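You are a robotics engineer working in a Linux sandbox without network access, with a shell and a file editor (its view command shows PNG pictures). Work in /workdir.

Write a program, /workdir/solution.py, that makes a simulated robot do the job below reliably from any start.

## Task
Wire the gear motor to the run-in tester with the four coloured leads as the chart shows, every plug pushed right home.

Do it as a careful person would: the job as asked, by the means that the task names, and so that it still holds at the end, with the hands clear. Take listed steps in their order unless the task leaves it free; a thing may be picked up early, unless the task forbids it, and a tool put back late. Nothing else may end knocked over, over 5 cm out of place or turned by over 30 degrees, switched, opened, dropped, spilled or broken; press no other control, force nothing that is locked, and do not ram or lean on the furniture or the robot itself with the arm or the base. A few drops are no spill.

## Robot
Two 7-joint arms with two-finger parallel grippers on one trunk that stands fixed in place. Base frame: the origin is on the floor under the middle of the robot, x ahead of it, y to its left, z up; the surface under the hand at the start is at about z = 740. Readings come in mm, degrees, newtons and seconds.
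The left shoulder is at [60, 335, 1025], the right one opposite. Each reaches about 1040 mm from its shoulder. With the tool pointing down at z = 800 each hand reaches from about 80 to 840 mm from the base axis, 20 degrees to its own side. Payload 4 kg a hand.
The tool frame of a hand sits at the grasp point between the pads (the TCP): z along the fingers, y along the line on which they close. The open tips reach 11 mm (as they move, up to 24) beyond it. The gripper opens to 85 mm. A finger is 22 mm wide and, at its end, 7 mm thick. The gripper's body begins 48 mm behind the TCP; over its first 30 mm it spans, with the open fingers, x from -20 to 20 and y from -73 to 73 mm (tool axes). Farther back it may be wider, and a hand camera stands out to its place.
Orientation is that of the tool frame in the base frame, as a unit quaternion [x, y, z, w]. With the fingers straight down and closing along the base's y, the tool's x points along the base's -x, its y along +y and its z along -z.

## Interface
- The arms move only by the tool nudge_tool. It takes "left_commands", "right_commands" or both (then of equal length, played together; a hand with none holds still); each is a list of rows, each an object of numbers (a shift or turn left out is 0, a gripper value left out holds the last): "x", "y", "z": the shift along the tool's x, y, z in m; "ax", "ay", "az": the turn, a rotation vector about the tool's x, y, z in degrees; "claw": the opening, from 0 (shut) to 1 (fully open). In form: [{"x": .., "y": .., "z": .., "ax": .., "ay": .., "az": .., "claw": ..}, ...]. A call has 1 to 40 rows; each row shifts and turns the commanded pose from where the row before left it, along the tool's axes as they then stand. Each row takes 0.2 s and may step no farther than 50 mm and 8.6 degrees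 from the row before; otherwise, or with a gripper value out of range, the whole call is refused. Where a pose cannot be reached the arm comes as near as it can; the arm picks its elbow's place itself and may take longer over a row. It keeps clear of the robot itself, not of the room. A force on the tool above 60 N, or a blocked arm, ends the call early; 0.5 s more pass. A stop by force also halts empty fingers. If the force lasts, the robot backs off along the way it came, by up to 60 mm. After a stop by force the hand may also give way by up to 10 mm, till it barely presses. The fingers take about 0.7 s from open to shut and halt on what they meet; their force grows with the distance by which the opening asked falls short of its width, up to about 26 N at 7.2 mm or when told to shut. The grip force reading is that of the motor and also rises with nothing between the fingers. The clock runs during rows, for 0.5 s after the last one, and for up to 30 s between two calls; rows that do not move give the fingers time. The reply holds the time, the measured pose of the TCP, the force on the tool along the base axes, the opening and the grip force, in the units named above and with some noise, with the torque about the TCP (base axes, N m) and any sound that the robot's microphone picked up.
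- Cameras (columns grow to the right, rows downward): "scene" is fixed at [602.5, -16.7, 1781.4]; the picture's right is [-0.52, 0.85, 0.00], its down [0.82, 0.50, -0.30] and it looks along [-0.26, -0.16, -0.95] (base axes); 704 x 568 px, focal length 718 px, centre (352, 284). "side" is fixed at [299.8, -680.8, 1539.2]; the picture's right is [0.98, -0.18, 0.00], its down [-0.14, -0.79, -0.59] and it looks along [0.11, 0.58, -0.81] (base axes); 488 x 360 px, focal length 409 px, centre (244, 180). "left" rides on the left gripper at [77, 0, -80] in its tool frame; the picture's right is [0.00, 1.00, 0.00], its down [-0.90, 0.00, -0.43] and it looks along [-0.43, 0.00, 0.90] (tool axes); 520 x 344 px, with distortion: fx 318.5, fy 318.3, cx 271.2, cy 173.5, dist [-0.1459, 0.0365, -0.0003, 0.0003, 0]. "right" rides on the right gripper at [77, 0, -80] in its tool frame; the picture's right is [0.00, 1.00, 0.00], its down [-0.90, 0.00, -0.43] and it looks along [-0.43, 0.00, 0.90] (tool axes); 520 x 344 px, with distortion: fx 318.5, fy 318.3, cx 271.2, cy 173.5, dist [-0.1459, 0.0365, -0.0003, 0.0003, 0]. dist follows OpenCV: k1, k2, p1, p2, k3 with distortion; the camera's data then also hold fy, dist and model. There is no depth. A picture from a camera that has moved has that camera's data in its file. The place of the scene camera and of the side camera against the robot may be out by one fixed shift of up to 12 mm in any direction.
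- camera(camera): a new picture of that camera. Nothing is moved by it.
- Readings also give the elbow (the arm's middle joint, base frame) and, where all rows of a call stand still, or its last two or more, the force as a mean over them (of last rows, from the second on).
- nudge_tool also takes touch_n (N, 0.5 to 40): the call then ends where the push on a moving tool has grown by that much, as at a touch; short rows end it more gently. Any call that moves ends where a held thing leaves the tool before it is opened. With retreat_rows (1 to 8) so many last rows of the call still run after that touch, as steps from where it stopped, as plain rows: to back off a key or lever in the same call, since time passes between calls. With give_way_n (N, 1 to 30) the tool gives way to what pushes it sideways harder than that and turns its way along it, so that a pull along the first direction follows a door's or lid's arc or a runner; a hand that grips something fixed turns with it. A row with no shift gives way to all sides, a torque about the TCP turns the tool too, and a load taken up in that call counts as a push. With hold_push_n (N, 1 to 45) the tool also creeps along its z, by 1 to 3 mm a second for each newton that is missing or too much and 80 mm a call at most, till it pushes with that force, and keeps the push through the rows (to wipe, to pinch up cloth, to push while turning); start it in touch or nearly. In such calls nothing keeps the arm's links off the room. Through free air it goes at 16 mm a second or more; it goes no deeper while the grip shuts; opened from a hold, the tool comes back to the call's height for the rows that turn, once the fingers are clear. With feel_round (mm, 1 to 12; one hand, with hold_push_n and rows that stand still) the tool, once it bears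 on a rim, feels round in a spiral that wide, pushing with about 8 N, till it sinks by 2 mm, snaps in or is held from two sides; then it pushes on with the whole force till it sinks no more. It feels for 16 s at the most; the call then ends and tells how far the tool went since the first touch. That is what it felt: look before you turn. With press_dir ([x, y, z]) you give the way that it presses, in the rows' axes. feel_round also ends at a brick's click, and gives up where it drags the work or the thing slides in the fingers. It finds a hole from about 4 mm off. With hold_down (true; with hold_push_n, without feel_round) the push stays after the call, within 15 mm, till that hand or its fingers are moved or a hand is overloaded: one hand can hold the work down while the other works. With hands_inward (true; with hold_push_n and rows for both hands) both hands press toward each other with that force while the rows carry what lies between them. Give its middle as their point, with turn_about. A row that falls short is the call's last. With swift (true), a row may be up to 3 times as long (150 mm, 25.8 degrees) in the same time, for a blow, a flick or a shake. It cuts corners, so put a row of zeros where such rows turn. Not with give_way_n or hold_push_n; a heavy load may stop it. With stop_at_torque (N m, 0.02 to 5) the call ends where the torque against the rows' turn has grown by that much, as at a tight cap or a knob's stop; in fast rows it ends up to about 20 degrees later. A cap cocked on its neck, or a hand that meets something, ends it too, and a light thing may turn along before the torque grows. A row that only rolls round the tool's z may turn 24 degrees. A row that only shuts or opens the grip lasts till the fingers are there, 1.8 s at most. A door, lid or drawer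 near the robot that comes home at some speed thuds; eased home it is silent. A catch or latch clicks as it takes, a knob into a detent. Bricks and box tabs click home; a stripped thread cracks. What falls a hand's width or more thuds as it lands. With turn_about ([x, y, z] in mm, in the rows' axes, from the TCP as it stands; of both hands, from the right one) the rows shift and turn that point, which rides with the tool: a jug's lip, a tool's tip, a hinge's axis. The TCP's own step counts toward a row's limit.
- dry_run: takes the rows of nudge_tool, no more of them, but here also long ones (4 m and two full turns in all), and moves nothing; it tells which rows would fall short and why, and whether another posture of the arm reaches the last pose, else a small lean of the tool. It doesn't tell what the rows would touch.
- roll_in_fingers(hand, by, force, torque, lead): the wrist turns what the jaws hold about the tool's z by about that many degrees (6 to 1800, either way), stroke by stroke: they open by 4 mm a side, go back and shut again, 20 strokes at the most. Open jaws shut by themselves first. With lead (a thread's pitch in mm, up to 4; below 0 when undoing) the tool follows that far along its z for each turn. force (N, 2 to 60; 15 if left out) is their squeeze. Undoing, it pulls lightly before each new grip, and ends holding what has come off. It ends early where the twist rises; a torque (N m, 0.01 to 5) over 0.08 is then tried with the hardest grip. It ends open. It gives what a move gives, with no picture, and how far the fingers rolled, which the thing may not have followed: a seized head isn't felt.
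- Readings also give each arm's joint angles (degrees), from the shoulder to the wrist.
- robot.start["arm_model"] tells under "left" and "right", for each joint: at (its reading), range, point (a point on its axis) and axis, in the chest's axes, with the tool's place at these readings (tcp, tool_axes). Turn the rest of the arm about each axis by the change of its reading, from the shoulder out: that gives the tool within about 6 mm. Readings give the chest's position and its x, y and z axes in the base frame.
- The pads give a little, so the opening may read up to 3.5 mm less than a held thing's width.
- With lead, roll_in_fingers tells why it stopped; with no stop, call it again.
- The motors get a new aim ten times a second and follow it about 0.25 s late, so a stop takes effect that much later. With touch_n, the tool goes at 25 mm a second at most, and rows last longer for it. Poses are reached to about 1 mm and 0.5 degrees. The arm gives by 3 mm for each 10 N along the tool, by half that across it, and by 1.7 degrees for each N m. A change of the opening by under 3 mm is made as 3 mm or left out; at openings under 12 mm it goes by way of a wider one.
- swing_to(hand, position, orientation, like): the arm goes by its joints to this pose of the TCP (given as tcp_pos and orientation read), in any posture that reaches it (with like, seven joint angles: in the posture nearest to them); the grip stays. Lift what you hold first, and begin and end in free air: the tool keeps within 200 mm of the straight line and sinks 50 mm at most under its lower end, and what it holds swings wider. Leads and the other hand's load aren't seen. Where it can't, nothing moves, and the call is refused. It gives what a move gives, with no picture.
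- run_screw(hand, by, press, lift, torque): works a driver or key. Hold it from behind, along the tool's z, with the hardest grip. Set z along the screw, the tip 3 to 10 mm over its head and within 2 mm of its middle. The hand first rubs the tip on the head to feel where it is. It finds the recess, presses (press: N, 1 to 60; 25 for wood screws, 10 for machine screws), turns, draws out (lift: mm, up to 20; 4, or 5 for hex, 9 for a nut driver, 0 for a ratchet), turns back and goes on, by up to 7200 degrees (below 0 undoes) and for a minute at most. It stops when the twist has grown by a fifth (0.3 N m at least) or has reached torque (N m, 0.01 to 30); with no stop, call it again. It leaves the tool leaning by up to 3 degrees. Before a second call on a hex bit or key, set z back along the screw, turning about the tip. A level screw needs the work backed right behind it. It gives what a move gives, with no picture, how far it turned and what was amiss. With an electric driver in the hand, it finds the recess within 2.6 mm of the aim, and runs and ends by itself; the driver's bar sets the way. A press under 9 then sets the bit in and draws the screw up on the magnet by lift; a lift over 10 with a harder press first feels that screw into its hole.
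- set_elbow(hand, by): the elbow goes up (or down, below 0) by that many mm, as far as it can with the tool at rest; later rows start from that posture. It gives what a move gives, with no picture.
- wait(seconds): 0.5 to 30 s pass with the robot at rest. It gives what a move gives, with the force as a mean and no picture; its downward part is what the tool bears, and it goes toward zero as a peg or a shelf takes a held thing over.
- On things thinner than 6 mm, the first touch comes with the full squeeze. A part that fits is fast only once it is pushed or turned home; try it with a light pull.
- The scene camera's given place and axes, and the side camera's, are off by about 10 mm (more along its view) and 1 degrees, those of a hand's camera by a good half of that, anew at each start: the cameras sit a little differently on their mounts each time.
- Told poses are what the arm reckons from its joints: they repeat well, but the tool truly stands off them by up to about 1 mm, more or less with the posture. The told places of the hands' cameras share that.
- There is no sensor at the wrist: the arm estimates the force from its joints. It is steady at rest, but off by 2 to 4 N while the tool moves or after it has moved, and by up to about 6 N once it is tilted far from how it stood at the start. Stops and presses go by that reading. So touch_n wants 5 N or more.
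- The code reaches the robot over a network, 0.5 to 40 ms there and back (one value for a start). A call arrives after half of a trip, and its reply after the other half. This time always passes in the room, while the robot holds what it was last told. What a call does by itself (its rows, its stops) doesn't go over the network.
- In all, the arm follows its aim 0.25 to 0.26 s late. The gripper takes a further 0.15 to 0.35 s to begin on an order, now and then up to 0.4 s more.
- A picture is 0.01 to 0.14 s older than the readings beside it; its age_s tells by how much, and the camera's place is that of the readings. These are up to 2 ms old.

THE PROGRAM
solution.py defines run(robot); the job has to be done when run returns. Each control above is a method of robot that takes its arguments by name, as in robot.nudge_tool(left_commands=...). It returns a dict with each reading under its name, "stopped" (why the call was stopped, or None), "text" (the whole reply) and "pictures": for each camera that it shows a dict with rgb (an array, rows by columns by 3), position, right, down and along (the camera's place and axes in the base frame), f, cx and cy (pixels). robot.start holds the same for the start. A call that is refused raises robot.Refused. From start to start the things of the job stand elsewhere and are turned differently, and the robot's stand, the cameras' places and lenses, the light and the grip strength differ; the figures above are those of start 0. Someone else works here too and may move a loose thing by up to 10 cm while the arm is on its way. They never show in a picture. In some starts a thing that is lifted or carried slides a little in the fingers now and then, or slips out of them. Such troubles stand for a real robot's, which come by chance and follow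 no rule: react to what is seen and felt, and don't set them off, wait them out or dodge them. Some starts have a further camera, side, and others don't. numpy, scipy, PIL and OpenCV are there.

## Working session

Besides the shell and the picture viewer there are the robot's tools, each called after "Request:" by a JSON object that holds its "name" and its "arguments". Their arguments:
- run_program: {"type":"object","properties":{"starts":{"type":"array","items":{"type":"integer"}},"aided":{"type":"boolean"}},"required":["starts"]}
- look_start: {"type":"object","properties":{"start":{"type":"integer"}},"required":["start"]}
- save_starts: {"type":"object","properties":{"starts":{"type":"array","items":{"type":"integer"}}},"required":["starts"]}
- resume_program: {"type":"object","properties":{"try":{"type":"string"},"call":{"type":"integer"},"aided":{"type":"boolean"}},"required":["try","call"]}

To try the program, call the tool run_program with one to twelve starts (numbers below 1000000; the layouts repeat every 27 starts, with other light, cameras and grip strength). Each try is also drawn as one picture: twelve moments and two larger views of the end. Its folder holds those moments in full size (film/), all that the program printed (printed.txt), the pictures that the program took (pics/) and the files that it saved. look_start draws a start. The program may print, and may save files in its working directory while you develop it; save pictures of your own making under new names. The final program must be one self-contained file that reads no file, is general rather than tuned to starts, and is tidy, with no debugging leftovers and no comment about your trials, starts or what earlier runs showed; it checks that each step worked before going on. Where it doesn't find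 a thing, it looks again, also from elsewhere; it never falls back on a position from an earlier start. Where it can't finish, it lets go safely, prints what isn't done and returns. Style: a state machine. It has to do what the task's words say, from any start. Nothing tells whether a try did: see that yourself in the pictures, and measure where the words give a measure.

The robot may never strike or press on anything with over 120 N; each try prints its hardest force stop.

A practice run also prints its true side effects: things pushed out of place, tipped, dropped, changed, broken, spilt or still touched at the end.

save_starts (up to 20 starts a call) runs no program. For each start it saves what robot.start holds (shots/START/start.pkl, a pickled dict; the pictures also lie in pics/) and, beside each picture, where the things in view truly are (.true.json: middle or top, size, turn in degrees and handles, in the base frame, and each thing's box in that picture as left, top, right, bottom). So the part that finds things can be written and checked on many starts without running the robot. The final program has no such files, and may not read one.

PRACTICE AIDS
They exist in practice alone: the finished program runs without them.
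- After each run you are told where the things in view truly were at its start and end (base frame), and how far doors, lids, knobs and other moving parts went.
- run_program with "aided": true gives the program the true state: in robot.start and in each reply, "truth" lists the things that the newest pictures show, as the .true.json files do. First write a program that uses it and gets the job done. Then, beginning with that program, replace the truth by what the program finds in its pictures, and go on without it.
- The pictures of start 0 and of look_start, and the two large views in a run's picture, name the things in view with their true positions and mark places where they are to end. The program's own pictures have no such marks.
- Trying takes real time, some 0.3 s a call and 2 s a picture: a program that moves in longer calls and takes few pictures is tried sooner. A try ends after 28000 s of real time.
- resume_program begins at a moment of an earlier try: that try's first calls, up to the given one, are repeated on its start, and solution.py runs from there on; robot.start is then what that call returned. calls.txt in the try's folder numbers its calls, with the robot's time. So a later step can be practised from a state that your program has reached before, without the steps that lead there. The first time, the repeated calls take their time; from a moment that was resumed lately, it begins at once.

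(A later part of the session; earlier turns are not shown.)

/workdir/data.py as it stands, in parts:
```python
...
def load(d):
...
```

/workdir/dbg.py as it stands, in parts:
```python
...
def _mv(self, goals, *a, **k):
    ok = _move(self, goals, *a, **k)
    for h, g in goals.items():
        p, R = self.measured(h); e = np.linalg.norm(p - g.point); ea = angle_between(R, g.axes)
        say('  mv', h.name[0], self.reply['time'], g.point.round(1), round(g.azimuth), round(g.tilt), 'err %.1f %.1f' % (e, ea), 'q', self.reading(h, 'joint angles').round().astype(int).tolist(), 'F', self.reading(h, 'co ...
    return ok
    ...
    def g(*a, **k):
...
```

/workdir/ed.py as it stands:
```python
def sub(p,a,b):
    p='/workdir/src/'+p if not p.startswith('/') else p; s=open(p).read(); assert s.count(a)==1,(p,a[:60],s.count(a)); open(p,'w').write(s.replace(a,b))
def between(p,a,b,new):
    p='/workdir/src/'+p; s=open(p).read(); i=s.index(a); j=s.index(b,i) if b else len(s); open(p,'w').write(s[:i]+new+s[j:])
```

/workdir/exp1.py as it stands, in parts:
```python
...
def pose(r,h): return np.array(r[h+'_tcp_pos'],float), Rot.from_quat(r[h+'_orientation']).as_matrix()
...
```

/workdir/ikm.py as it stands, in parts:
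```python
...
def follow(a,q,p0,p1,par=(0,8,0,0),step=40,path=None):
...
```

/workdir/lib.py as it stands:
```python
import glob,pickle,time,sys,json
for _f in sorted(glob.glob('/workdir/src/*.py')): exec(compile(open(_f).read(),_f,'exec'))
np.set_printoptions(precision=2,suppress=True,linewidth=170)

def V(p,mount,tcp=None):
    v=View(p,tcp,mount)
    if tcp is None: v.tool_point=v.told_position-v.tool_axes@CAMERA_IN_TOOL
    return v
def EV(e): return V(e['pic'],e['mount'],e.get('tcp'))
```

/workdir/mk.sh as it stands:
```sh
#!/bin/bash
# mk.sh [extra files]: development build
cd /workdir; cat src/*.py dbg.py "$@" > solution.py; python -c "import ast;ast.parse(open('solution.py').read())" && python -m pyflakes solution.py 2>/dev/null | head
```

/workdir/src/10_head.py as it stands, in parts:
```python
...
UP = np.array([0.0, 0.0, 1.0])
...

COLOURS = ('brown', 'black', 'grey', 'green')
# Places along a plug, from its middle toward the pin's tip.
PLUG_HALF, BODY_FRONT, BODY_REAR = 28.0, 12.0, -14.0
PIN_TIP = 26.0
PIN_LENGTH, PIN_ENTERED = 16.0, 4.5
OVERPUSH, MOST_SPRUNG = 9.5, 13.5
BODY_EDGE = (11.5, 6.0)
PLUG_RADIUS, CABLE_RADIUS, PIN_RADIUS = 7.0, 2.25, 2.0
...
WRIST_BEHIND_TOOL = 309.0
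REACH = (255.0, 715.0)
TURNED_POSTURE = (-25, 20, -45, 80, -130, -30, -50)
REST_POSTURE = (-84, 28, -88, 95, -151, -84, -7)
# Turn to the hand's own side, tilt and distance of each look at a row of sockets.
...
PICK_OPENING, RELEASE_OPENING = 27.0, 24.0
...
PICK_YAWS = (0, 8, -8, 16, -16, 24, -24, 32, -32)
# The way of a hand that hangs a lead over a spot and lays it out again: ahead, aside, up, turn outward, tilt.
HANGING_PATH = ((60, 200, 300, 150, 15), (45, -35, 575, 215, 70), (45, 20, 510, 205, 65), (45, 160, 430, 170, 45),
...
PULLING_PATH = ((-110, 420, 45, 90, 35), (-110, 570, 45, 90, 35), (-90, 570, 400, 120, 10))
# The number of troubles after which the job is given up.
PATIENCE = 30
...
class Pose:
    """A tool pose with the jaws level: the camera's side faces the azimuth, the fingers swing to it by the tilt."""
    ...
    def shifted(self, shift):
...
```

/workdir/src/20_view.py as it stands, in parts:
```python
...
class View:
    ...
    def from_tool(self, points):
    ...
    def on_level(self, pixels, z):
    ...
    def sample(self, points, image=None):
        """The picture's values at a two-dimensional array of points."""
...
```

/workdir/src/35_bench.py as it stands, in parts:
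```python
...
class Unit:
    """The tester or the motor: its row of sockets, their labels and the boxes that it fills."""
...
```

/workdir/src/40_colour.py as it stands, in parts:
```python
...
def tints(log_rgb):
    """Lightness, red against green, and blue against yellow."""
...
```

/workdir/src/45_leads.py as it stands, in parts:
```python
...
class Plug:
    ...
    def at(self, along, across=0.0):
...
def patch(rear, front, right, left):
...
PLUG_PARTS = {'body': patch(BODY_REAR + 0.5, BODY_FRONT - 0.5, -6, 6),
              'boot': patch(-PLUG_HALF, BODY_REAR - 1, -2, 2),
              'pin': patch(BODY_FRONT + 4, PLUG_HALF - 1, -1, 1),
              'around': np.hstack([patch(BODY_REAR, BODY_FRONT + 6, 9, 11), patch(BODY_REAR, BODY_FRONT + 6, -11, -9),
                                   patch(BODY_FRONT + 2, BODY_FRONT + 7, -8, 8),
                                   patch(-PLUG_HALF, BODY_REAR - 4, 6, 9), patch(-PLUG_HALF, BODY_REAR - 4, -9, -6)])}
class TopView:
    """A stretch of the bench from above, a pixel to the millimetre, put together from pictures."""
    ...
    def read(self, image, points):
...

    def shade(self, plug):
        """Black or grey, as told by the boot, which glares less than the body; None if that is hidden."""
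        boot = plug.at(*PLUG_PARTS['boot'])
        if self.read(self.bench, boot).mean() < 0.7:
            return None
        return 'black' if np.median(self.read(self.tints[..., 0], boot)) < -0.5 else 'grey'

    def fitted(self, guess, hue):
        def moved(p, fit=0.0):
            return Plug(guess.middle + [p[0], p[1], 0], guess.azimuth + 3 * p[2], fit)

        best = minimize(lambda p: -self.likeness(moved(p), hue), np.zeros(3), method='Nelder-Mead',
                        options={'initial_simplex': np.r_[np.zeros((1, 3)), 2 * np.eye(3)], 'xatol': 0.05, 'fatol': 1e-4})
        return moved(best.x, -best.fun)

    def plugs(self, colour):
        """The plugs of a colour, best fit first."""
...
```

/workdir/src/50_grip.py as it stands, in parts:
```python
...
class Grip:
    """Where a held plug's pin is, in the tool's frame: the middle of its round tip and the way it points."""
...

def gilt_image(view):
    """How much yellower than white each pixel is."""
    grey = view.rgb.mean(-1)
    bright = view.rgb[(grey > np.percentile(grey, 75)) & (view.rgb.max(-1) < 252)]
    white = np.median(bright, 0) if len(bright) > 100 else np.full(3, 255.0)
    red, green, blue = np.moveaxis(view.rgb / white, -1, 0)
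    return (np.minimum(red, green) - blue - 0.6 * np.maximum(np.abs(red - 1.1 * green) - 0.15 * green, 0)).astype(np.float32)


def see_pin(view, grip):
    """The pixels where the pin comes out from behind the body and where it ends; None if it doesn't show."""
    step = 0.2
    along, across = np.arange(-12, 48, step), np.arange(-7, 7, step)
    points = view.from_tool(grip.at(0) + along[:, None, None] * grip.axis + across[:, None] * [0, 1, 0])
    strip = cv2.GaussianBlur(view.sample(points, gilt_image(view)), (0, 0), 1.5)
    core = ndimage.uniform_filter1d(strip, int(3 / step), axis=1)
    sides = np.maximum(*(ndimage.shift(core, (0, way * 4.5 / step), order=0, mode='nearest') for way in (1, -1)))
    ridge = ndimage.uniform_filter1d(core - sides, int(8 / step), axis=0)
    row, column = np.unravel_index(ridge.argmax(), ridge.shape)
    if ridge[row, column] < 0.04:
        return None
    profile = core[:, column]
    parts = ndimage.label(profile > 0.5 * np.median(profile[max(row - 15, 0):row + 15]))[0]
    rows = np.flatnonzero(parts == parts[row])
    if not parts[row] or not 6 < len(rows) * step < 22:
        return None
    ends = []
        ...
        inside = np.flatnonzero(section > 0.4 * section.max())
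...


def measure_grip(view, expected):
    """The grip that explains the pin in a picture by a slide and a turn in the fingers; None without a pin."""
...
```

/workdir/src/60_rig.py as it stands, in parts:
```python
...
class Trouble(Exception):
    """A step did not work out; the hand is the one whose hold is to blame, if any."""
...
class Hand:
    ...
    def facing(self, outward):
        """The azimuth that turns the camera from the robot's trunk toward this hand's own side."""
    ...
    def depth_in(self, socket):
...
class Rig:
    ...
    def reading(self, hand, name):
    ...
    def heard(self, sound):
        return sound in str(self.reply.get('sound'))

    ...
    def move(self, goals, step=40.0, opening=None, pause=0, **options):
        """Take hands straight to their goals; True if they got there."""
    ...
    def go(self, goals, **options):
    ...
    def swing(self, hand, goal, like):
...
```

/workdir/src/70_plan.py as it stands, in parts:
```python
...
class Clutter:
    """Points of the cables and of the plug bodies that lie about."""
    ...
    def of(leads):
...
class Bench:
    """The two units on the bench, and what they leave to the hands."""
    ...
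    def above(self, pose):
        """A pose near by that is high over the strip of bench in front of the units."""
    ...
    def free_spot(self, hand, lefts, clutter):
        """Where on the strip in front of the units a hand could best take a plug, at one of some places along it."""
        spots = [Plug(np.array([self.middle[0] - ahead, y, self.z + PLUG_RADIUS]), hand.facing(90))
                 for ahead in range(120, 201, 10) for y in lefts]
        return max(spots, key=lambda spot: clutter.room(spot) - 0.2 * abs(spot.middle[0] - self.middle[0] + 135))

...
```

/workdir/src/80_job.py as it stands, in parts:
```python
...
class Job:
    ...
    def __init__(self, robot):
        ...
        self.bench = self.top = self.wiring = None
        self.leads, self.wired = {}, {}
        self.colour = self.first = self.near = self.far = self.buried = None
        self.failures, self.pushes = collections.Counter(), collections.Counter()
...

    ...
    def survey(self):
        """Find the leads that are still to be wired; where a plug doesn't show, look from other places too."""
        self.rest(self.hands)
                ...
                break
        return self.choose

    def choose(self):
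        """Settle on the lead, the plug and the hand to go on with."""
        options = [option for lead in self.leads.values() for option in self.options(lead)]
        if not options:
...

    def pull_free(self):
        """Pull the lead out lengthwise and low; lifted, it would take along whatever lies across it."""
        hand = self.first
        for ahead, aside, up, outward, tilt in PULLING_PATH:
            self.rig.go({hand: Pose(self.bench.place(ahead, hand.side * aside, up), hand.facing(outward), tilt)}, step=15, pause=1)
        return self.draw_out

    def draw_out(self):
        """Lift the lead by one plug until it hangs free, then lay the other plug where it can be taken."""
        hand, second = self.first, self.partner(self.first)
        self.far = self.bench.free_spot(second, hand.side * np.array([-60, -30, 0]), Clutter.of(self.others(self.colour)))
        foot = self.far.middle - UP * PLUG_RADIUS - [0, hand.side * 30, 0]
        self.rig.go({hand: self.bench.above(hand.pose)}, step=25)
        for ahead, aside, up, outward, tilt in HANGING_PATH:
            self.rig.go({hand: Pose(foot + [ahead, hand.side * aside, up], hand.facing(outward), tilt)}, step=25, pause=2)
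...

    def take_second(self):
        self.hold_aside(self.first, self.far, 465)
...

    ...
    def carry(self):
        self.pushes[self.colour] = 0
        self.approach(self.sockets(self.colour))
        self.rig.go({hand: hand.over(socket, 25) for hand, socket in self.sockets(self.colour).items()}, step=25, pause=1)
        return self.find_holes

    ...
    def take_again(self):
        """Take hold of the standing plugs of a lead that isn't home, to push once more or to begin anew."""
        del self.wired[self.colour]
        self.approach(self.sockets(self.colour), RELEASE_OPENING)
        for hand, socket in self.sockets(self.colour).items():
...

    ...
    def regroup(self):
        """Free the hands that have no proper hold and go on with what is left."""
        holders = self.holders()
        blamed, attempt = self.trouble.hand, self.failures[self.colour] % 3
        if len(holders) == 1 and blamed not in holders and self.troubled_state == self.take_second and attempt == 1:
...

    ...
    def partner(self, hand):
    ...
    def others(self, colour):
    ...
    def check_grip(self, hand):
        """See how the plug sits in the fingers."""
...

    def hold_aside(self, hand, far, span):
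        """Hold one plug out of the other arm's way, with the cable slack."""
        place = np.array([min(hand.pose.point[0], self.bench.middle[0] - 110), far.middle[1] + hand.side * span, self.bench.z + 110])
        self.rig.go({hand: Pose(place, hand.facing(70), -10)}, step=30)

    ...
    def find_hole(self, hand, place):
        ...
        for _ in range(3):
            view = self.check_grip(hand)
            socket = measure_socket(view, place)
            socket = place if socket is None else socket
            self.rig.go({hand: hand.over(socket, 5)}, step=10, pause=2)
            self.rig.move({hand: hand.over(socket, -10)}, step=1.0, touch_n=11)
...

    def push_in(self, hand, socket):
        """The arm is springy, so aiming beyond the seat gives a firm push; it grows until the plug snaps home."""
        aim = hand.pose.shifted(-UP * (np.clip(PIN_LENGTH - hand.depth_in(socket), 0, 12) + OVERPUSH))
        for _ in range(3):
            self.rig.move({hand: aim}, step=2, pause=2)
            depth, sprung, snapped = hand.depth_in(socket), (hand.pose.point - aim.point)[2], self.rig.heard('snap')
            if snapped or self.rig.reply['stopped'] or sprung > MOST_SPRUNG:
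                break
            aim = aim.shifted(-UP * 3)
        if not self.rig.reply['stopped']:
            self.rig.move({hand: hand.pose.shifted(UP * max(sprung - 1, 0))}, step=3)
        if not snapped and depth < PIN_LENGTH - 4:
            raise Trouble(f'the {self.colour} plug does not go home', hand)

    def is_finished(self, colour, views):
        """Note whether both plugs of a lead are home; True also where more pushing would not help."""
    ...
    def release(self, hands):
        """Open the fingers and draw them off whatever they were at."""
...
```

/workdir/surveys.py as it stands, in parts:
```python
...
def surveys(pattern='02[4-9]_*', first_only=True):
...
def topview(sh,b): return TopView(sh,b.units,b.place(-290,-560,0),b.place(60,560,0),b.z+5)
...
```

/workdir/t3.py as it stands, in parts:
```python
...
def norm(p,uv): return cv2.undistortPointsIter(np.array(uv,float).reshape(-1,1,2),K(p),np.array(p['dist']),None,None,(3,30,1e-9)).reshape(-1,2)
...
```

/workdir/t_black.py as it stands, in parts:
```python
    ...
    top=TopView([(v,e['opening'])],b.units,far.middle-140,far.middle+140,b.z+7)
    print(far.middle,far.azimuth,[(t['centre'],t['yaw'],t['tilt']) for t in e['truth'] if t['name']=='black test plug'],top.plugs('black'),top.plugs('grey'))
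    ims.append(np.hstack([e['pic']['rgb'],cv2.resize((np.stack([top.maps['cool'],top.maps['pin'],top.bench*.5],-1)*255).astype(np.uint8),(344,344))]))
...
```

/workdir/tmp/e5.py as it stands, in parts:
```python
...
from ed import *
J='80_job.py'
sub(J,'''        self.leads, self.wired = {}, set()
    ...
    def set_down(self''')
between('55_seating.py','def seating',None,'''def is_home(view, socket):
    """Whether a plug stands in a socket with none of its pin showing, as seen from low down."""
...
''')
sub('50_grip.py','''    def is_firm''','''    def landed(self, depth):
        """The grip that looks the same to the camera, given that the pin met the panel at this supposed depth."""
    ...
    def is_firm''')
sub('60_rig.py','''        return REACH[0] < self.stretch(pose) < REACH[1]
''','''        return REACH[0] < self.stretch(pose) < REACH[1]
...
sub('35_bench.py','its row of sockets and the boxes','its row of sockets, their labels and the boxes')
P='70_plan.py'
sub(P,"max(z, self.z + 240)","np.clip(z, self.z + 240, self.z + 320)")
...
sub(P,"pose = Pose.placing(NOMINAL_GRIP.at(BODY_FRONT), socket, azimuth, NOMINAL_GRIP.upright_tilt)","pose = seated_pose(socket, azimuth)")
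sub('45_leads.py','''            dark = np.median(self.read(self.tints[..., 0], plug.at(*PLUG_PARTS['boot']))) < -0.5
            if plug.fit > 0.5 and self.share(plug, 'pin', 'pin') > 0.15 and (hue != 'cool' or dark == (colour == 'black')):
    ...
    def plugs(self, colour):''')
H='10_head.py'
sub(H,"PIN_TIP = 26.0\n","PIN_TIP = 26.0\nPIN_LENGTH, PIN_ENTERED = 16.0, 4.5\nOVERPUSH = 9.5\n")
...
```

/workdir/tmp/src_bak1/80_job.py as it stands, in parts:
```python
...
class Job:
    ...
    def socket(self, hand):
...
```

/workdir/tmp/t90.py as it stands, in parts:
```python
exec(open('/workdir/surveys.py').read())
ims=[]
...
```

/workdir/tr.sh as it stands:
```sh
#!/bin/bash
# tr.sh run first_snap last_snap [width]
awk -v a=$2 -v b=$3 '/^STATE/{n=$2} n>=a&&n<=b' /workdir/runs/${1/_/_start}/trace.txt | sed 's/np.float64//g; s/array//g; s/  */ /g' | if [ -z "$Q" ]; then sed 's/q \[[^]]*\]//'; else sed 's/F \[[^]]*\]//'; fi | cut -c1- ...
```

```bash
cd /workdir && grep -ho "HEARD.*" runs/028_start*/trace.txt | sort | uniq -c; cat > tmp/t91.py <<'EOF'
exec(open('/workdir/lib.py').read())
rows=[];crops=[]
for d in sorted(glob.glob('/workdir/runs/02[4-8]_*')):
    try: L,S=pickle.load(open(d+'/log.pkl','rb'))
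    except FileNotFoundError: continue
    if isinstance(S,dict): continue
    for k,e in enumerate(L):
        if e['state'] not in('take_first','take_second','take_both','find_holes') or e['opening']!=0 or not e.get('grip'): continue
        s=[s for s in S if s['time']<e['time']][-1]
        v=EV(e); g0=Grip(*e['grip']); g=measure_grip(v,g0) or g0
        grey=v.rgb.mean(-1); bright=v.rgb[(grey>np.percentile(grey,75))]; white=np.median(bright,0)
        along,across=np.meshgrid(np.arange(-8,9.),np.arange(-4,4.1))
        pts=g.at(0,PLUG_RADIUS)+along[...,None]*g.axis+across[...,None]*[0,1,0]
        c=v.sample(v.from_tool(pts)).reshape(-1,3)
        t=tints(np.log(c+10))-tints(np.log(white+10))
        tw=tints(np.log(c+10))
        rows.append((d[-12:],k,e['state'],s['colour'],np.median(t,0),np.percentile(t[:,0],[10,90]),np.median(tw,0),white))
pickle.dump(rows,open('/workdir/tmp/held.pkl','wb'))
for col in COLOURS:
    for st in ('take','find'):
        R=[r for r in rows if r[3]==col and r[2].startswith(st)]
        A=np.array([np.r_[r[4],r[6][1:]] for r in R]); print(col,st,len(R)); print(np.percentile(A,[0,3,50,97,100],axis=0).T.round(2).tolist())
EOF
python tmp/t91.py
```

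```text
      2 HEARD pop
     56 HEARD snap
brown take 34
[[-1.28, -1.24, -0.62, -0.38, -0.29], [0.05, 0.11, 0.17, 0.28, 0.29], [-0.34, -0.32, -0.14, -0.06, -0.06], [0.05, 0.11, 0.2, 0.35, 0.36], [-0.54, -0.51, -0.31, -0.16, -0.15]]
brown find 33
[[-1.82, -1.8, -1.7, -1.58, -1.54], [-0.02, 0.01, 0.09, 0.15, 0.2], [-0.38, -0.35, -0.27, -0.19, -0.16], [0.07, 0.07, 0.13, 0.18, 0.21], [-0.51, -0.48, -0.41, -0.34, -0.34]]
black take 31
[[-1.62, -1.59, -1.11, -0.55, -0.51], [-0.35, -0.35, -0.24, -0.08, -0.05], [0.1, 0.13, 0.21, 0.3, 0.3], [-0.36, -0.32, -0.2, -0.04, -0.01], [-0.05, -0.05, 0.06, 0.18, 0.2]]
black find 27
[[-2.11, -2.08, -2.01, -1.94, -1.93], [-0.4, -0.4, -0.37, -0.34, -0.33], [0.16, 0.17, 0.2, 0.23, 0.24], [-0.44, -0.44, -0.35, -0.28, -0.28], [0.0, 0.01, 0.08, 0.19, 0.19]]
grey take 36
[[-0.93, -0.87, -0.42, -0.17, -0.16], [-0.25, -0.23, -0.09, -0.04, -0.04], [0.1, 0.11, 0.15, 0.25, 0.26], [-0.24, -0.21, -0.08, 0.01, 0.01], [-0.08, -0.06, 0.01, 0.13, 0.13]]
grey find 33
[[-1.83, -1.35, -1.25, -1.0, -0.93], [-0.32, -0.28, -0.25, -0.2, -0.2], [0.12, 0.12, 0.16, 0.19, 0.19], [-0.28, -0.28, -0.23, -0.16, -0.16], [-0.04, -0.03, 0.03, 0.1, 0.16]]
green take 34
[[-1.46, -1.3, -0.75, -0.37, -0.36], [-1.02, -1.01, -0.79, -0.43, -0.4], [-0.07, -0.07, -0.02, 0.05, 0.06], [-1.01, -1.01, -0.77, -0.39, -0.38], [-0.26, -0.25, -0.17, -0.08, -0.04]]
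green find 31
[[-1.71, -1.7, -1.62, -1.52, -1.52], [-1.03, -1.01, -0.95, -0.9, -0.87], [-0.13, -0.13, -0.08, -0.05, -0.04], [-1.03, -1.01, -0.93, -0.85, -0.83], [-0.27, -0.26, -0.2, -0.14, -0.14]]
```

```bash
cd /workdir && cat > tmp/t92.py <<'EOF'
exec(open('/workdir/surveys.py').read())
rows=[]
def stats(top,tr,tag):
    T=[t for t in tr if t['name'] in('black test plug','grey test plug') and t['centre'][2]<760]
    found=[]
    sh=top.shade; top.shade=lambda p:'grey'
    for p in top.plugs('grey'):
        if not T: continue
        t=min(T,key=lambda t:np.linalg.norm(np.array(t['centre'][:2])-p.middle[:2])); dd=np.linalg.norm(np.array(t['centre'][:2])-p.middle[:2])
        L=lambda pts: top.read(top.tints[...,0],p.at(*pts))
        boot=L(PLUG_PARTS['boot']); body=L(PLUG_PARTS['body']); front=L(patch(BODY_FRONT-4,BODY_FRONT-1,-5,5))
        sides=np.r_[L(patch(BODY_REAR+1,BODY_FRONT-1,-6.5,-5.5)),L(patch(BODY_REAR+1,BODY_FRONT-1,5.5,6.5))]
        rows.append((tag,t['name'][:5].strip() if dd<12 else 'none',dd,p.fit,np.median(boot),np.median(body),np.percentile(body,15),np.median(sides),np.percentile(boot,15),top.read(top.bench,p.at(*PLUG_PARTS['boot'])).mean()))
for name,sh,b,w,tr in surveys('02[4-8]_*',False):
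    if tr: stats(topview(sh[:4],b),tr,'S '+name)
for d in sorted(glob.glob('/workdir/runs/02[4-8]_*')):
    try: L,S=pickle.load(open(d+'/log.pkl','rb'))
    except FileNotFoundError: continue
    if isinstance(S,dict) or not S[-1]['hands'][1]['unit']: continue
    b=Bench(*[Unit(*h['unit'],None) for h in S[-1]['hands']])
    for k,e in enumerate(L):
        if e['state'].startswith('take_') and e['opening']==PICK_OPENING and e['truth']:
            v=EV(e); c=v.on_level(np.array([271.,230.]),b.z+7)
            stats(TopView([(v,e['opening'])],b.units,c-140,c+140,b.z+7),e['truth'],'C %s:%d'%(d[-12:],k))
pickle.dump(rows,open('/workdir/tmp/shade.pkl','wb'))
for kind in 'SC':
  for col in 'black','grey','none':
    A=np.array([r[3:] for r in rows if r[1]==col and r[0][0]==kind and r[-1]>0.7])
    if len(A): print(kind,col,len(A)); print(np.percentile(A[:,:-1],[0,3,50,97,100],axis=0).T.round(2).tolist())
EOF
time python tmp/t92.py
```

```text
S black 128
[[0.7, 0.72, 0.87, 0.91, 0.91], [-1.07, -1.01, -0.9, -0.8, -0.74], [-1.22, -1.19, -0.72, -0.53, -0.47], [-1.32, -1.25, -0.96, -0.77, -0.71], [-1.24, -1.2, -0.82, -0.59, -0.56], [-1.26, -1.23, -1.07, -0.93, -0.91]]
S grey 139
[[0.7, 0.75, 0.86, 0.91, 0.93], [-0.23, -0.15, -0.04, 0.05, 0.07], [-0.11, -0.04, 0.02, 0.09, 0.11], [-0.33, -0.29, -0.11, -0.03, -0.0], [-0.25, -0.21, -0.11, -0.05, -0.01], [-0.62, -0.36, -0.12, -0.05, -0.0]]
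C black 51
[[0.66, 0.69, 0.89, 0.92, 0.92], [-1.23, -1.12, -0.93, -0.16, -0.07], [-1.2, -1.17, -0.72, -0.36, -0.32], [-1.28, -1.26, -1.02, -0.82, -0.76], [-1.23, -1.19, -0.9, -0.53, -0.52], [-1.5, -1.41, -1.14, -0.44, -0.39]]
C grey 79
[[0.67, 0.75, 0.86, 0.92, 0.92], [-0.31, -0.25, 0.01, 0.13, 0.17], [-0.19, -0.1, 0.04, 0.19, 0.24], [-0.37, -0.3, -0.09, 0.03, 0.06], [-0.29, -0.23, -0.08, 0.03, 0.04], [-0.47, -0.42, -0.12, -0.02, 0.01]]
real	2m1.422s
user	1m51.126s
sys	0m9.239s
```

```bash
cd /workdir && Q=1 ./tr.sh 028_113 11 19 200 | grep -v "pic\|set_jaws" | cut -c1-190 | head -70
```

```text
STATE 11 take_second 128.3 brown
 mv r 132.2 [ 260.2 -465. 849.9] 250 -10 err 1.7 0.2 q [82, -27, 116, 138, -155, -35, 85]  g 14.1 
 mv l 135.9 [245. -64.8 959.9] 90 30 err 1.0 0.2 q [47, 55, -59, 66, -140, -111, -10]  g 27.3 
 mv l 138.1 [245. -64.8 825.2] 90 30 err 1.6 0.4 q [46, 64, -54, 75, -135, -96, -14]  g 27.3 
 mv l 139.9 [186.3 -86.1 959.9] 54 30 err 0.7 0.2 q [58, 50, -58, 76, -133, -106, 10]  g 27.3 
 mv l 141.4 [186.3 -86.1 825.2] 54 30 err 0.5 0.3 q [59, 61, -54, 84, -126, -92, 2]  g 27.3 
 clutter (([225.3, -34.1, 746.9]), 56, (0.91), 'cables', 0, 'bodies', 0)
 DRY left hand would fall short: row 3, 4 (row 3: the arm would meet the other arm; short by 15.0 mm and 6.0 degrees; no clear posture reaches the last pose from here; it does with the tool 
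 DRY left hand would fall short: row 3, 4 (row 3: the arm would meet the other arm; short by 15.0 mm and 6.0 degrees; no clear posture reaches the last pose from here; it does with the tool 
 DRY left hand would fall short: row 2, 3, 4 (row 2: the arm would meet the other arm; short by 4.0 mm and 2.0 degrees; no clear posture reaches the last pose from here; it does with the too
 DRY left hand would fall short: row 3, 4 (row 3: the arm would meet the other arm; short by 15.0 mm and 6.0 degrees; no clear posture reaches the last pose from here; it does with the tool 
 mv l 146.3 [214.9 -49.8 786.7] 56 55 err 60.3 25.2 q [68, 53, -33, 84, -139, -82, 12]  g 27.3 !!! 
TROUBLE a move fell short (out of reach)
STATE 12 regroup 146.3 brown
 mv l 150.4 [207.2 -58.4 850.1] 54 30 err 0.4 0.3 q [64, 48, -34, 89, -139, -81, 13]  g 24.4 
 mv l 151.8 [207.3 -58.1 979.9] 54 30 err 0.4 0.4 q [62, 39, -38, 80, -145, -97, 22]  g 24.4 
 mv l 156.3 [ 380. 480. 1060.] 180 0 err 1.3 0.4 q [-53, 9, -32, 96, -176, -77, 20]  g 85.3 
 swing ('left', 159.4, [-84.0, 28.0, -87.0, 96.0, -152.0, -84.0, -6.0])
 mv r 161.9 [ 261.8 -465.1 885.5] 250 -10 err 1.6 0.1 q [71, -27, 101, 135, -156, -44, 83]  g 14.1 
 mv r 163.2 [ 261. -465.7 979.9] 250 -5 err 0.8 0.1 q [52, -25, 70, 124, -160, -66, 77]  g 14.1 
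 mv r 165.1 [ 265. -326.4 979.9] 270 30 err 0.6 0.4 q [63, 1, 26, 128, -156, -72, 41]  g 14.1 
 mv r 165.8 [ 265. -326.4 979.9] 270 30 err 0.7 0.2 q [63, 1, 26, 128, -156, -72, 41]  g 14.1 
 mv r 167.9 [ 265. -326.4 793.2] 270 55 err 0.6 0.2 q [68, 54, 22, 129, -157, -46, 20]  g 14.1 
 mv r 169.8 [ 265. -326.4 768.2] 270 55 err 0.4 0.2 q [67, 58, 21, 128, -157, -42, 18]  g 14.1 
 mv r 172.1 [ 265.3 -326.5 793.2] 270 55 err 0.6 0.3 q [68, 54, 23, 129, -157, -45, 20]  g 23.5 
STATE 13 survey 172.1 brown
 mv l 173.6 [ 325. 479.8 1059.9] 180 0 err 0.9 0.1 q [-101, 26, -99, 103, -155, -82, -3]  g 85.3 
 mv r 173.6 [ 264.8 -326.7 979.9] 270 30 err 1.0 0.4 q [63, 1, 26, 128, -156, -72, 41]  g 23.5 
 mv l 177.2 [ 380. 480. 1060.] 180 0 err 0.7 0.4 q [-84, 27, -87, 96, -152, -84, -6]  g 85.3 
 mv r 177.2 [ 380. -480. 1060.] 180 0 err 0.8 0.5 q [-51, 8, -30, 96, -175, -77, 20]  g 85.3 
 swing ('right', 180.4, [-84.0, 28.0, -87.0, 95.0, -152.0, -84.0, -6.0])
 mv l 182.8 [347. 204.7 984.6] 180 13 err 1.6 0.2 q [-28, 29, -69, 103, -161, -78, -46]  g 85.3 
 mv r 182.8 [ 347. -235.3 984.6] 180 13 err 1.5 0.4 q [-35, 29, -71, 104, -160, -78, -44]  g 85.3 
 mv l 184.9 [347. -15.3 984.6] 180 13 err 0.4 0.2 q [12, 41, -59, 80, -158, -82, -70]  g 85.3 
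 mv r 184.9 [ 347. -455.3 984.6] 180 13 err 0.8 0.3 q [-69, 32, -75, 103, -150, -84, -14]  g 85.3 
STATE 14 g 184.9 brown
 mv r 188.1 [ 325. -456. 984.5] 180 13 err 1.1 0.3 q [-73, 30, -77, 106, -152, -82, -13]  g 85.3 
 mv r 189.2 [ 380. -480. 1060.] 180 0 err 1.4 0.3 q [-83, 27, -85, 95, -153, -84, -5]  g 85.3 
 choose ('take_first', 'brown', 'left', ([256.5, -30.2, 744.9]), None, np.False_, {'brown': 2, 'black': 2, 'grey': 2, 'green': 2})
STATE 15 take_first 189.2 brown
 mv l 192.3 [254.4 -94.9 959.9] 88 30 err 1.2 0.5 q [51, 57, -55, 57, -138, -114, -4]  g 27.3 
 mv l 193.9 [254.4 -94.9 823.2] 88 30 err 1.2 0.2 q [51, 66, -51, 66, -134, -98, -9]  g 27.3 
 clutter (([256.9, -29.2, 746.9]), 88, (0.9), 'cables', 0, 'bodies', 0)
 mv l 195.6 [256.1 -48.1 786.7] 88 55 err 1.3 0.1 q [60, 78, -38, 52, -138, -116, -2]  g 27.3 
 mv l 197.5 [256.1 -48.1 764.7] 88 55 err 0.7 0.2 q [61, 80, -37, 51, -138, -114, -2]  g 27.3 
 mv l 199.9 [256.1 -48.1 814.7] 88 55 err 0.7 0.4 q [62, 75, -34, 52, -141, -117, 1]  g 14.1 
 measure_grip (([10.7, 0.2, 45.5]), (54.7))
STATE 16 pull_free 199.9 brown
 mv l 205.5 [325. 294.7 784.9] 90 35 err 1.3 0.1 q [14, 47, -34, 127, -122, -61, -6]  g 14.1 
 mv l 208.2 [325. 444.7 784.9] 90 35 err 0.7 0.1 q [-5, 42, -24, 139, -102, -51, -3]  g 14.1 
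 mv l 213.7 [ 345. 444.7 1139.9] 60 10 err 1.4 0.2 q [-38, -6, -20, 96, -175, -83, 138]  g 14.1 
STATE 17 draw_out 213.7 brown
 mv l 215.1 [ 325. 445.1 1059.9] 60 10 err 0.5 0.1 q [-38, -8, -18, 112, -176, -68, 138]  g 14.1 
 mv l 218.8 [ 305. 110. 1039.9] 30 15 err 2.0 0.3 q [2, 7, -59, 106, -158, -72, 82]  g 14.1 
 mv l 222.7 [ 290. -125. 1314.9] -35 70 err 1.0 0.2 q [18, -6, -64, 96, -119, -49, 103]  g 14.1 
 mv l 224.4 [ 290. -70. 1249.9] -25 65 err 0.7 0.2 q [17, -7, -69, 104, -119, -58, 92]  g 14.1 
 mv l 226.8 [ 290. 70. 1169.9] 10 45 err 0.7 0.4 q [12, 1, -74, 100, -134, -87, 78]  g 14.1 
 mv l 229.7 [ 260. 260. 1029.9] 70 10 err 0.6 0.4 q [-2, -12, -28, 119, -175, -72, 84]  g 14.1 
STATE 18 take_second 229.7 brown
 mv l 232.8 [259.5 405. 849.9] 110 -10 err 0.9 0.4 q [88, -23, 113, 144, -158, -30, 76]  g 14.1 
 mv r 236.1 [245. 4.8 959.9] 270 30 err 2.7 0.4 q [38, 52, -64, 80, -141, -106, -14]  g 27.3 
 mv r 237.7 [245. 4.8 825.2] 270 30 err 0.5 0.0 q [39, 62, -60, 88, -133, -93, -20]  g 27.3 
 clutter (([258.5, -75.3, 746.9]), 277, (0.93), 'cables', 0, 'bodies', 0)
 mv r 239.4 [256.2 -56.6 786.7] 277 55 err 0.5 0.3 q [49, 73, -46, 82, -133, -105, -13]  g 27.3 
 mv r 241.3 [256.2 -56.6 764.7] 277 55 err 0.9 0.3 q [49, 75, -45, 82, -132, -104, -14]  g 27.3 
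 mv r 243.7 [256.2 -56.6 814.7] 277 55 err 0.6 0.3 q [50, 68, -43, 83, -137, -105, -11]  g 14.1 
 measure_grip (([15.8, 0.4, 43.1]), (43.6))
STATE 19 carry 243.7 brown
 DRY left hand would fall short: row 2, 3, 4, 6 (row 2: joint 4, 5 at its end (1 is at the shoulder); short by 20.0 mm and 4.0 degrees; no clear posture reaches the last pose from here)
 DRY left hand would fall short: row 1, 3, 5, 7 (row 1: joint 4 at its end (1 is at the shoulder); short by 6.0 mm and 1.0 degrees; no clear posture reaches the last pose from here)
```

```bash
cd /workdir && cp -r src tmp/src_bak3 && cat > tmp/e1.py <<'EOF'
exec(open('/workdir/ed.py').read())
sub('60_rig.py',"self.reply.get('sound')","self.reply.get('heard')")
sub('10_head.py',"OVERPUSH, MOST_SPRUNG = 9.5, 13.5\n","OVERPUSH, HARDEST_PUSH = 9.5, 33.0\n")
between('80_job.py',"    def push_in(","    def is_finished(",'''    def push_in(self, hand, socket):
        """The arm is springy, so aiming beyond the seat gives a firm push; it grows until the plug snaps home."""
        aim = hand.pose.point[2]
        for way in np.clip(PIN_LENGTH - hand.depth_in(socket), 0, 12) + OVERPUSH, 2.0, 2.0:
            aim -= way
            self.rig.move({hand: hand.pose.shifted(-UP * way)}, step=2, pause=2)
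            depth, snapped, stopped = hand.depth_in(socket), self.rig.heard('snap'), self.rig.reply['stopped']
            if snapped or stopped or self.rig.reading(hand, 'contact_force')[2] > HARDEST_PUSH:
                break
        if not stopped:
            self.rig.move({hand: hand.pose.shifted(UP * max(hand.pose.point[2] - aim - 1, 0))}, step=3)
        if not snapped and depth < PIN_LENGTH - 4:
            raise Trouble(f'the {self.colour} plug does not go home', hand)

''')
sub('55_seating.py',"< 0.06","< 0.048")
sub('80_job.py',"place = np.array([min(hand.pose.point[0], self.bench.middle[0] - 110), far","place = np.array([self.bench.middle[0] - 110, far")
sub('70_plan.py',"for ahead in range(120, 201, 10) for y in lefts]","for ahead in range(120, 201, 10) for y in lefts if ahead == 120 or self.middle[0] - ahead > NEAREST_SPOT]")
sub('10_head.py',"REACH = (255.0, 715.0)\n","REACH = (255.0, 715.0)\nNEAREST_SPOT = 290.0\n")
between('10_head.py',"# The way of a hand that hangs","# The number of troubles",'''# The way of a hand that hangs a lead over a spot and lays it out again: ahead, aside, up, turn outward, tilt, step.
# The free plug leaves the bench slowly, so that it doesn't swing.
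HANGING_PATH = ((60, 200, 300, 150, 15, 25), (45, 20, 500, 205, 65, 25), (45, -35, 575, 215, 70, 4), (45, 20, 510, 205, 65, 12),
                (45, 160, 430, 170, 45, 25), (15, 350, 290, 110, 10, 25))
# The same for a hand that pulls a lead out from under others, counted from the middle of the bench.
PULLING_PATH = ((-110, 420, 45, 90, 35, 15), (-110, 570, 45, 90, 35, 15), (-90, 570, 400, 120, 10, 15))
''')
between('80_job.py',"    def pull_free(","    def take_second(",'''    def pull_free(self):
        """Pull the lead out lengthwise and low; lifted, it would take along whatever lies across it."""
        self.follow(self.first, self.bench.middle, PULLING_PATH)
        return self.draw_out

    def draw_out(self):
        """Lift the lead by one plug until it hangs free, then lay the other plug where it can be taken."""
        hand, second = self.first, self.partner(self.first)
        self.far = self.bench.free_spot(second, hand.side * np.array([-60, -30, 0]), Clutter.of(self.others(self.colour)))
        self.rig.go({hand: self.bench.above(hand.pose)}, step=25)
        self.follow(hand, self.far.middle - [0, hand.side * 30, PLUG_RADIUS], HANGING_PATH)
        return self.take_second

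''')
sub('80_job.py',"    def hold_aside(",'''    def follow(self, hand, origin, path):
        for ahead, aside, up, outward, tilt, step in path:
            self.rig.go({hand: Pose(origin + [ahead, hand.side * aside, up], hand.facing(outward), tilt)}, step=step, pause=2)

    def hold_aside(''')
between('45_leads.py',"    def shade(","    def fitted(",'''    def shade(self, plug):
        """Black or grey, allowing for glare on a black body; None where one lies across the other."""
        dark, middling = np.percentile(self.read(self.tints[..., 0], plug.at(*PLUG_PARTS['body'])), [15, 50])
        return 'grey' if dark > -0.55 else 'black' if middling < -0.25 else None

''')
EOF
python tmp/e1.py; grep -h "HEARD snap" runs/028_start*/trace.txt | sed 's/.*F \[//; s/\].*//' | awk '{print $3}' | sort -n | tr '\n' ' '; echo; grep -h "bare_pin" runs/02[4-8]_start*/trace.txt | awk '{print $2}' | sort -n | tail -12 | tr '\n' ' '
```

```text
17.8 18.4 18.4 18.5 18.7 18.8 18.9 19.4 19.8 20.1 20.2 20.3 20.4 20.7 20.9 20.9 20.9 21.2 21.4 22. 22.2 22.2 22.5 22.5 22.6 22.6 22.7 22.7 22.7 22.8 22.9 23. 23.1 23.3 23.3 23.4 23.4 23.8 23.8 24.1 24.1 24.2 24.2 24.3 24.5 24.8 24.8 24.9 25. 25.3 25.6 25.7 26.1 26.1 27.4 35.5 
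0.016 0.016 0.016 0.017 0.018 0.018 0.019 0.02 0.023 0.026 0.036 0.062 
```

```bash
cd /workdir && grep -l "bare_pin 0.036" runs/02[4-8]_start*/trace.txt; cat > tmp/e2.py <<'EOF'
exec(open('/workdir/ed.py').read())
sub('10_head.py',"COLOURS = ('brown', 'black', 'grey', 'green')\n","""COLOURS = ('brown', 'black', 'grey', 'green')
# The tints of an upright plug's shaded side, less those of white.
UPRIGHT_TINTS = {'brown': (-1.7, 0.1, -0.27), 'black': (-2.0, -0.37, 0.2), 'grey': (-1.25, -0.25, 0.16), 'green': (-1.6, -0.95, -0.08)}
""")
between('50_grip.py',"def gilt_image(","def see_pin(",'''def white_of(view):
    grey = view.rgb.mean(-1)
    bright = view.rgb[(grey > np.percentile(grey, 75)) & (view.rgb.max(-1) < 252)]
    return np.median(bright, 0) if len(bright) > 100 else np.full(3, 255.0)


def gilt_image(view):
    """How much yellower than white each pixel is."""
    red, green, blue = np.moveaxis(view.rgb / white_of(view), -1, 0)
    return (np.minimum(red, green) - blue - 0.6 * np.maximum(np.abs(red - 1.1 * green) - 0.15 * green, 0)).astype(np.float32)


def may_be(colour, view, grip):
    """False if the plug that a hand holds upright looks clearly more like one of another colour."""
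    along, across = patch(-8, 8, -4, 4)[..., None]
    body = view.sample(view.from_tool(grip.at(along, PLUG_RADIUS) + across * [0, 1, 0])[None])[0]
    seen = np.median(tints(np.log((body + 10) / (white_of(view) + 10))), 0)
    misfits = {name: np.linalg.norm(seen - usual) for name, usual in UPRIGHT_TINTS.items()}
    return misfits[colour] < min(misfits.values()) + 0.25


''')
sub('80_job.py','''            view = self.check_grip(hand)
''','''            view = self.check_grip(hand)
            if not may_be(self.colour, view, hand.grip):
                raise Trouble(f'the plug in the {hand.name} hand is not the {self.colour} one', hand)
''')
sub('80_job.py','''                break
        return self.choose
''','''                return self.choose
        self.colour = next((colour for colour in wanted if colour in self.carried
                            and (colour not in self.leads or len(self.leads[colour].plugs) < 2)), None)
        return self.take_again if self.colour else self.choose
''')
sub('80_job.py',"        self.leads, self.wired = {}, {}\n","        self.leads, self.wired, self.carried = {}, {}, set()\n")
sub('80_job.py',"        self.pushes[self.colour] = 0\n","        self.pushes[self.colour] = 0\n        self.carried.add(self.colour)\n")
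sub('80_job.py',"        del self.wired[self.colour]\n","        self.wired.pop(self.colour, None)\n        self.carried.discard(self.colour)\n")
sub('80_job.py','''        """Find the leads that are still to be wired; where a plug doesn't show, look from other places too."""''','''        """Find the leads that are still to be wired; a plug that shows from nowhere may be standing in its socket."""''')
sub('80_job.py','''        holders = self.holders()
        blamed, attempt''','''        if self.troubled_state == self.regroup and all(map(self.rig.holds_plug, self.hands)):
            self.release([min(self.hands, key=lambda hand: hand.pose.point[2])])
        holders = self.holders()
        blamed, attempt''')
EOF
python tmp/e2.py; cat > tmp/t93.py <<'EOF'
exec(open('/workdir/lib.py').read())
n=0
for d in sorted(glob.glob('/workdir/runs/02[4-8]_*')):
    try: L,S=pickle.load(open(d+'/log.pkl','rb'))
    except FileNotFoundError: continue
    if isinstance(S,dict): continue
    for k,e in enumerate(L):
        if e['state']!='find_holes': continue
        s=[s for s in S if s['time']<=e['time']+0.01][-1]
        v=EV(e); g0=Grip(*e['grip']); g=measure_grip(v,g0) or g0; n+=1
        r=[c for c in COLOURS if may_be(c,v,g)]
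        if r!=[s['colour']]: print(d[-12:],k,s['colour'],r)
print(n)
EOF
python tmp/t93.py
```

```text
runs/028_start83/trace.txt
028_start109 53 grey ['black']
124
```

```bash
cd /workdir && grep -n -B3 -A3 "bare_pin 0.036" runs/028_start83/trace.txt | cut -c1-150; grep -h "bare_pin" runs/028_start83/trace.txt | tr '\n' ' '; ./mk.sh; python - <<'EOF'
print([ (s, s%27) for s in (109,113,108,115,117,119,120,124,125,126,127)])
EOF
```

```text
420-  bare_panel 0.0
421-  bare_pin 0.005
422-  bare_panel 0.0
423:  bare_pin 0.036
424-  bare_panel 0.0
425-  bare_pin 0.012
426-  bare_panel 0.0
  bare_pin 0.002   bare_pin -0.004   bare_pin 0.012   bare_pin 0.008   bare_pin 0.016   bare_pin 0.014   bare_pin 0.008   bare_pin 0.002   bare_pin 0.005   bare_pin 0.036   bare_pin 0.012   bare_pin 0.002   bare_pin 0.006   bare_pin -0.001   bare_pin -0.007   bare_pin -0.017 [(109, 1), (113, 5), (108, 0), (115, 7), (117, 9), (119, 11), (120, 12), (124, 16), (125, 17), (126, 18), (127, 19)]
```

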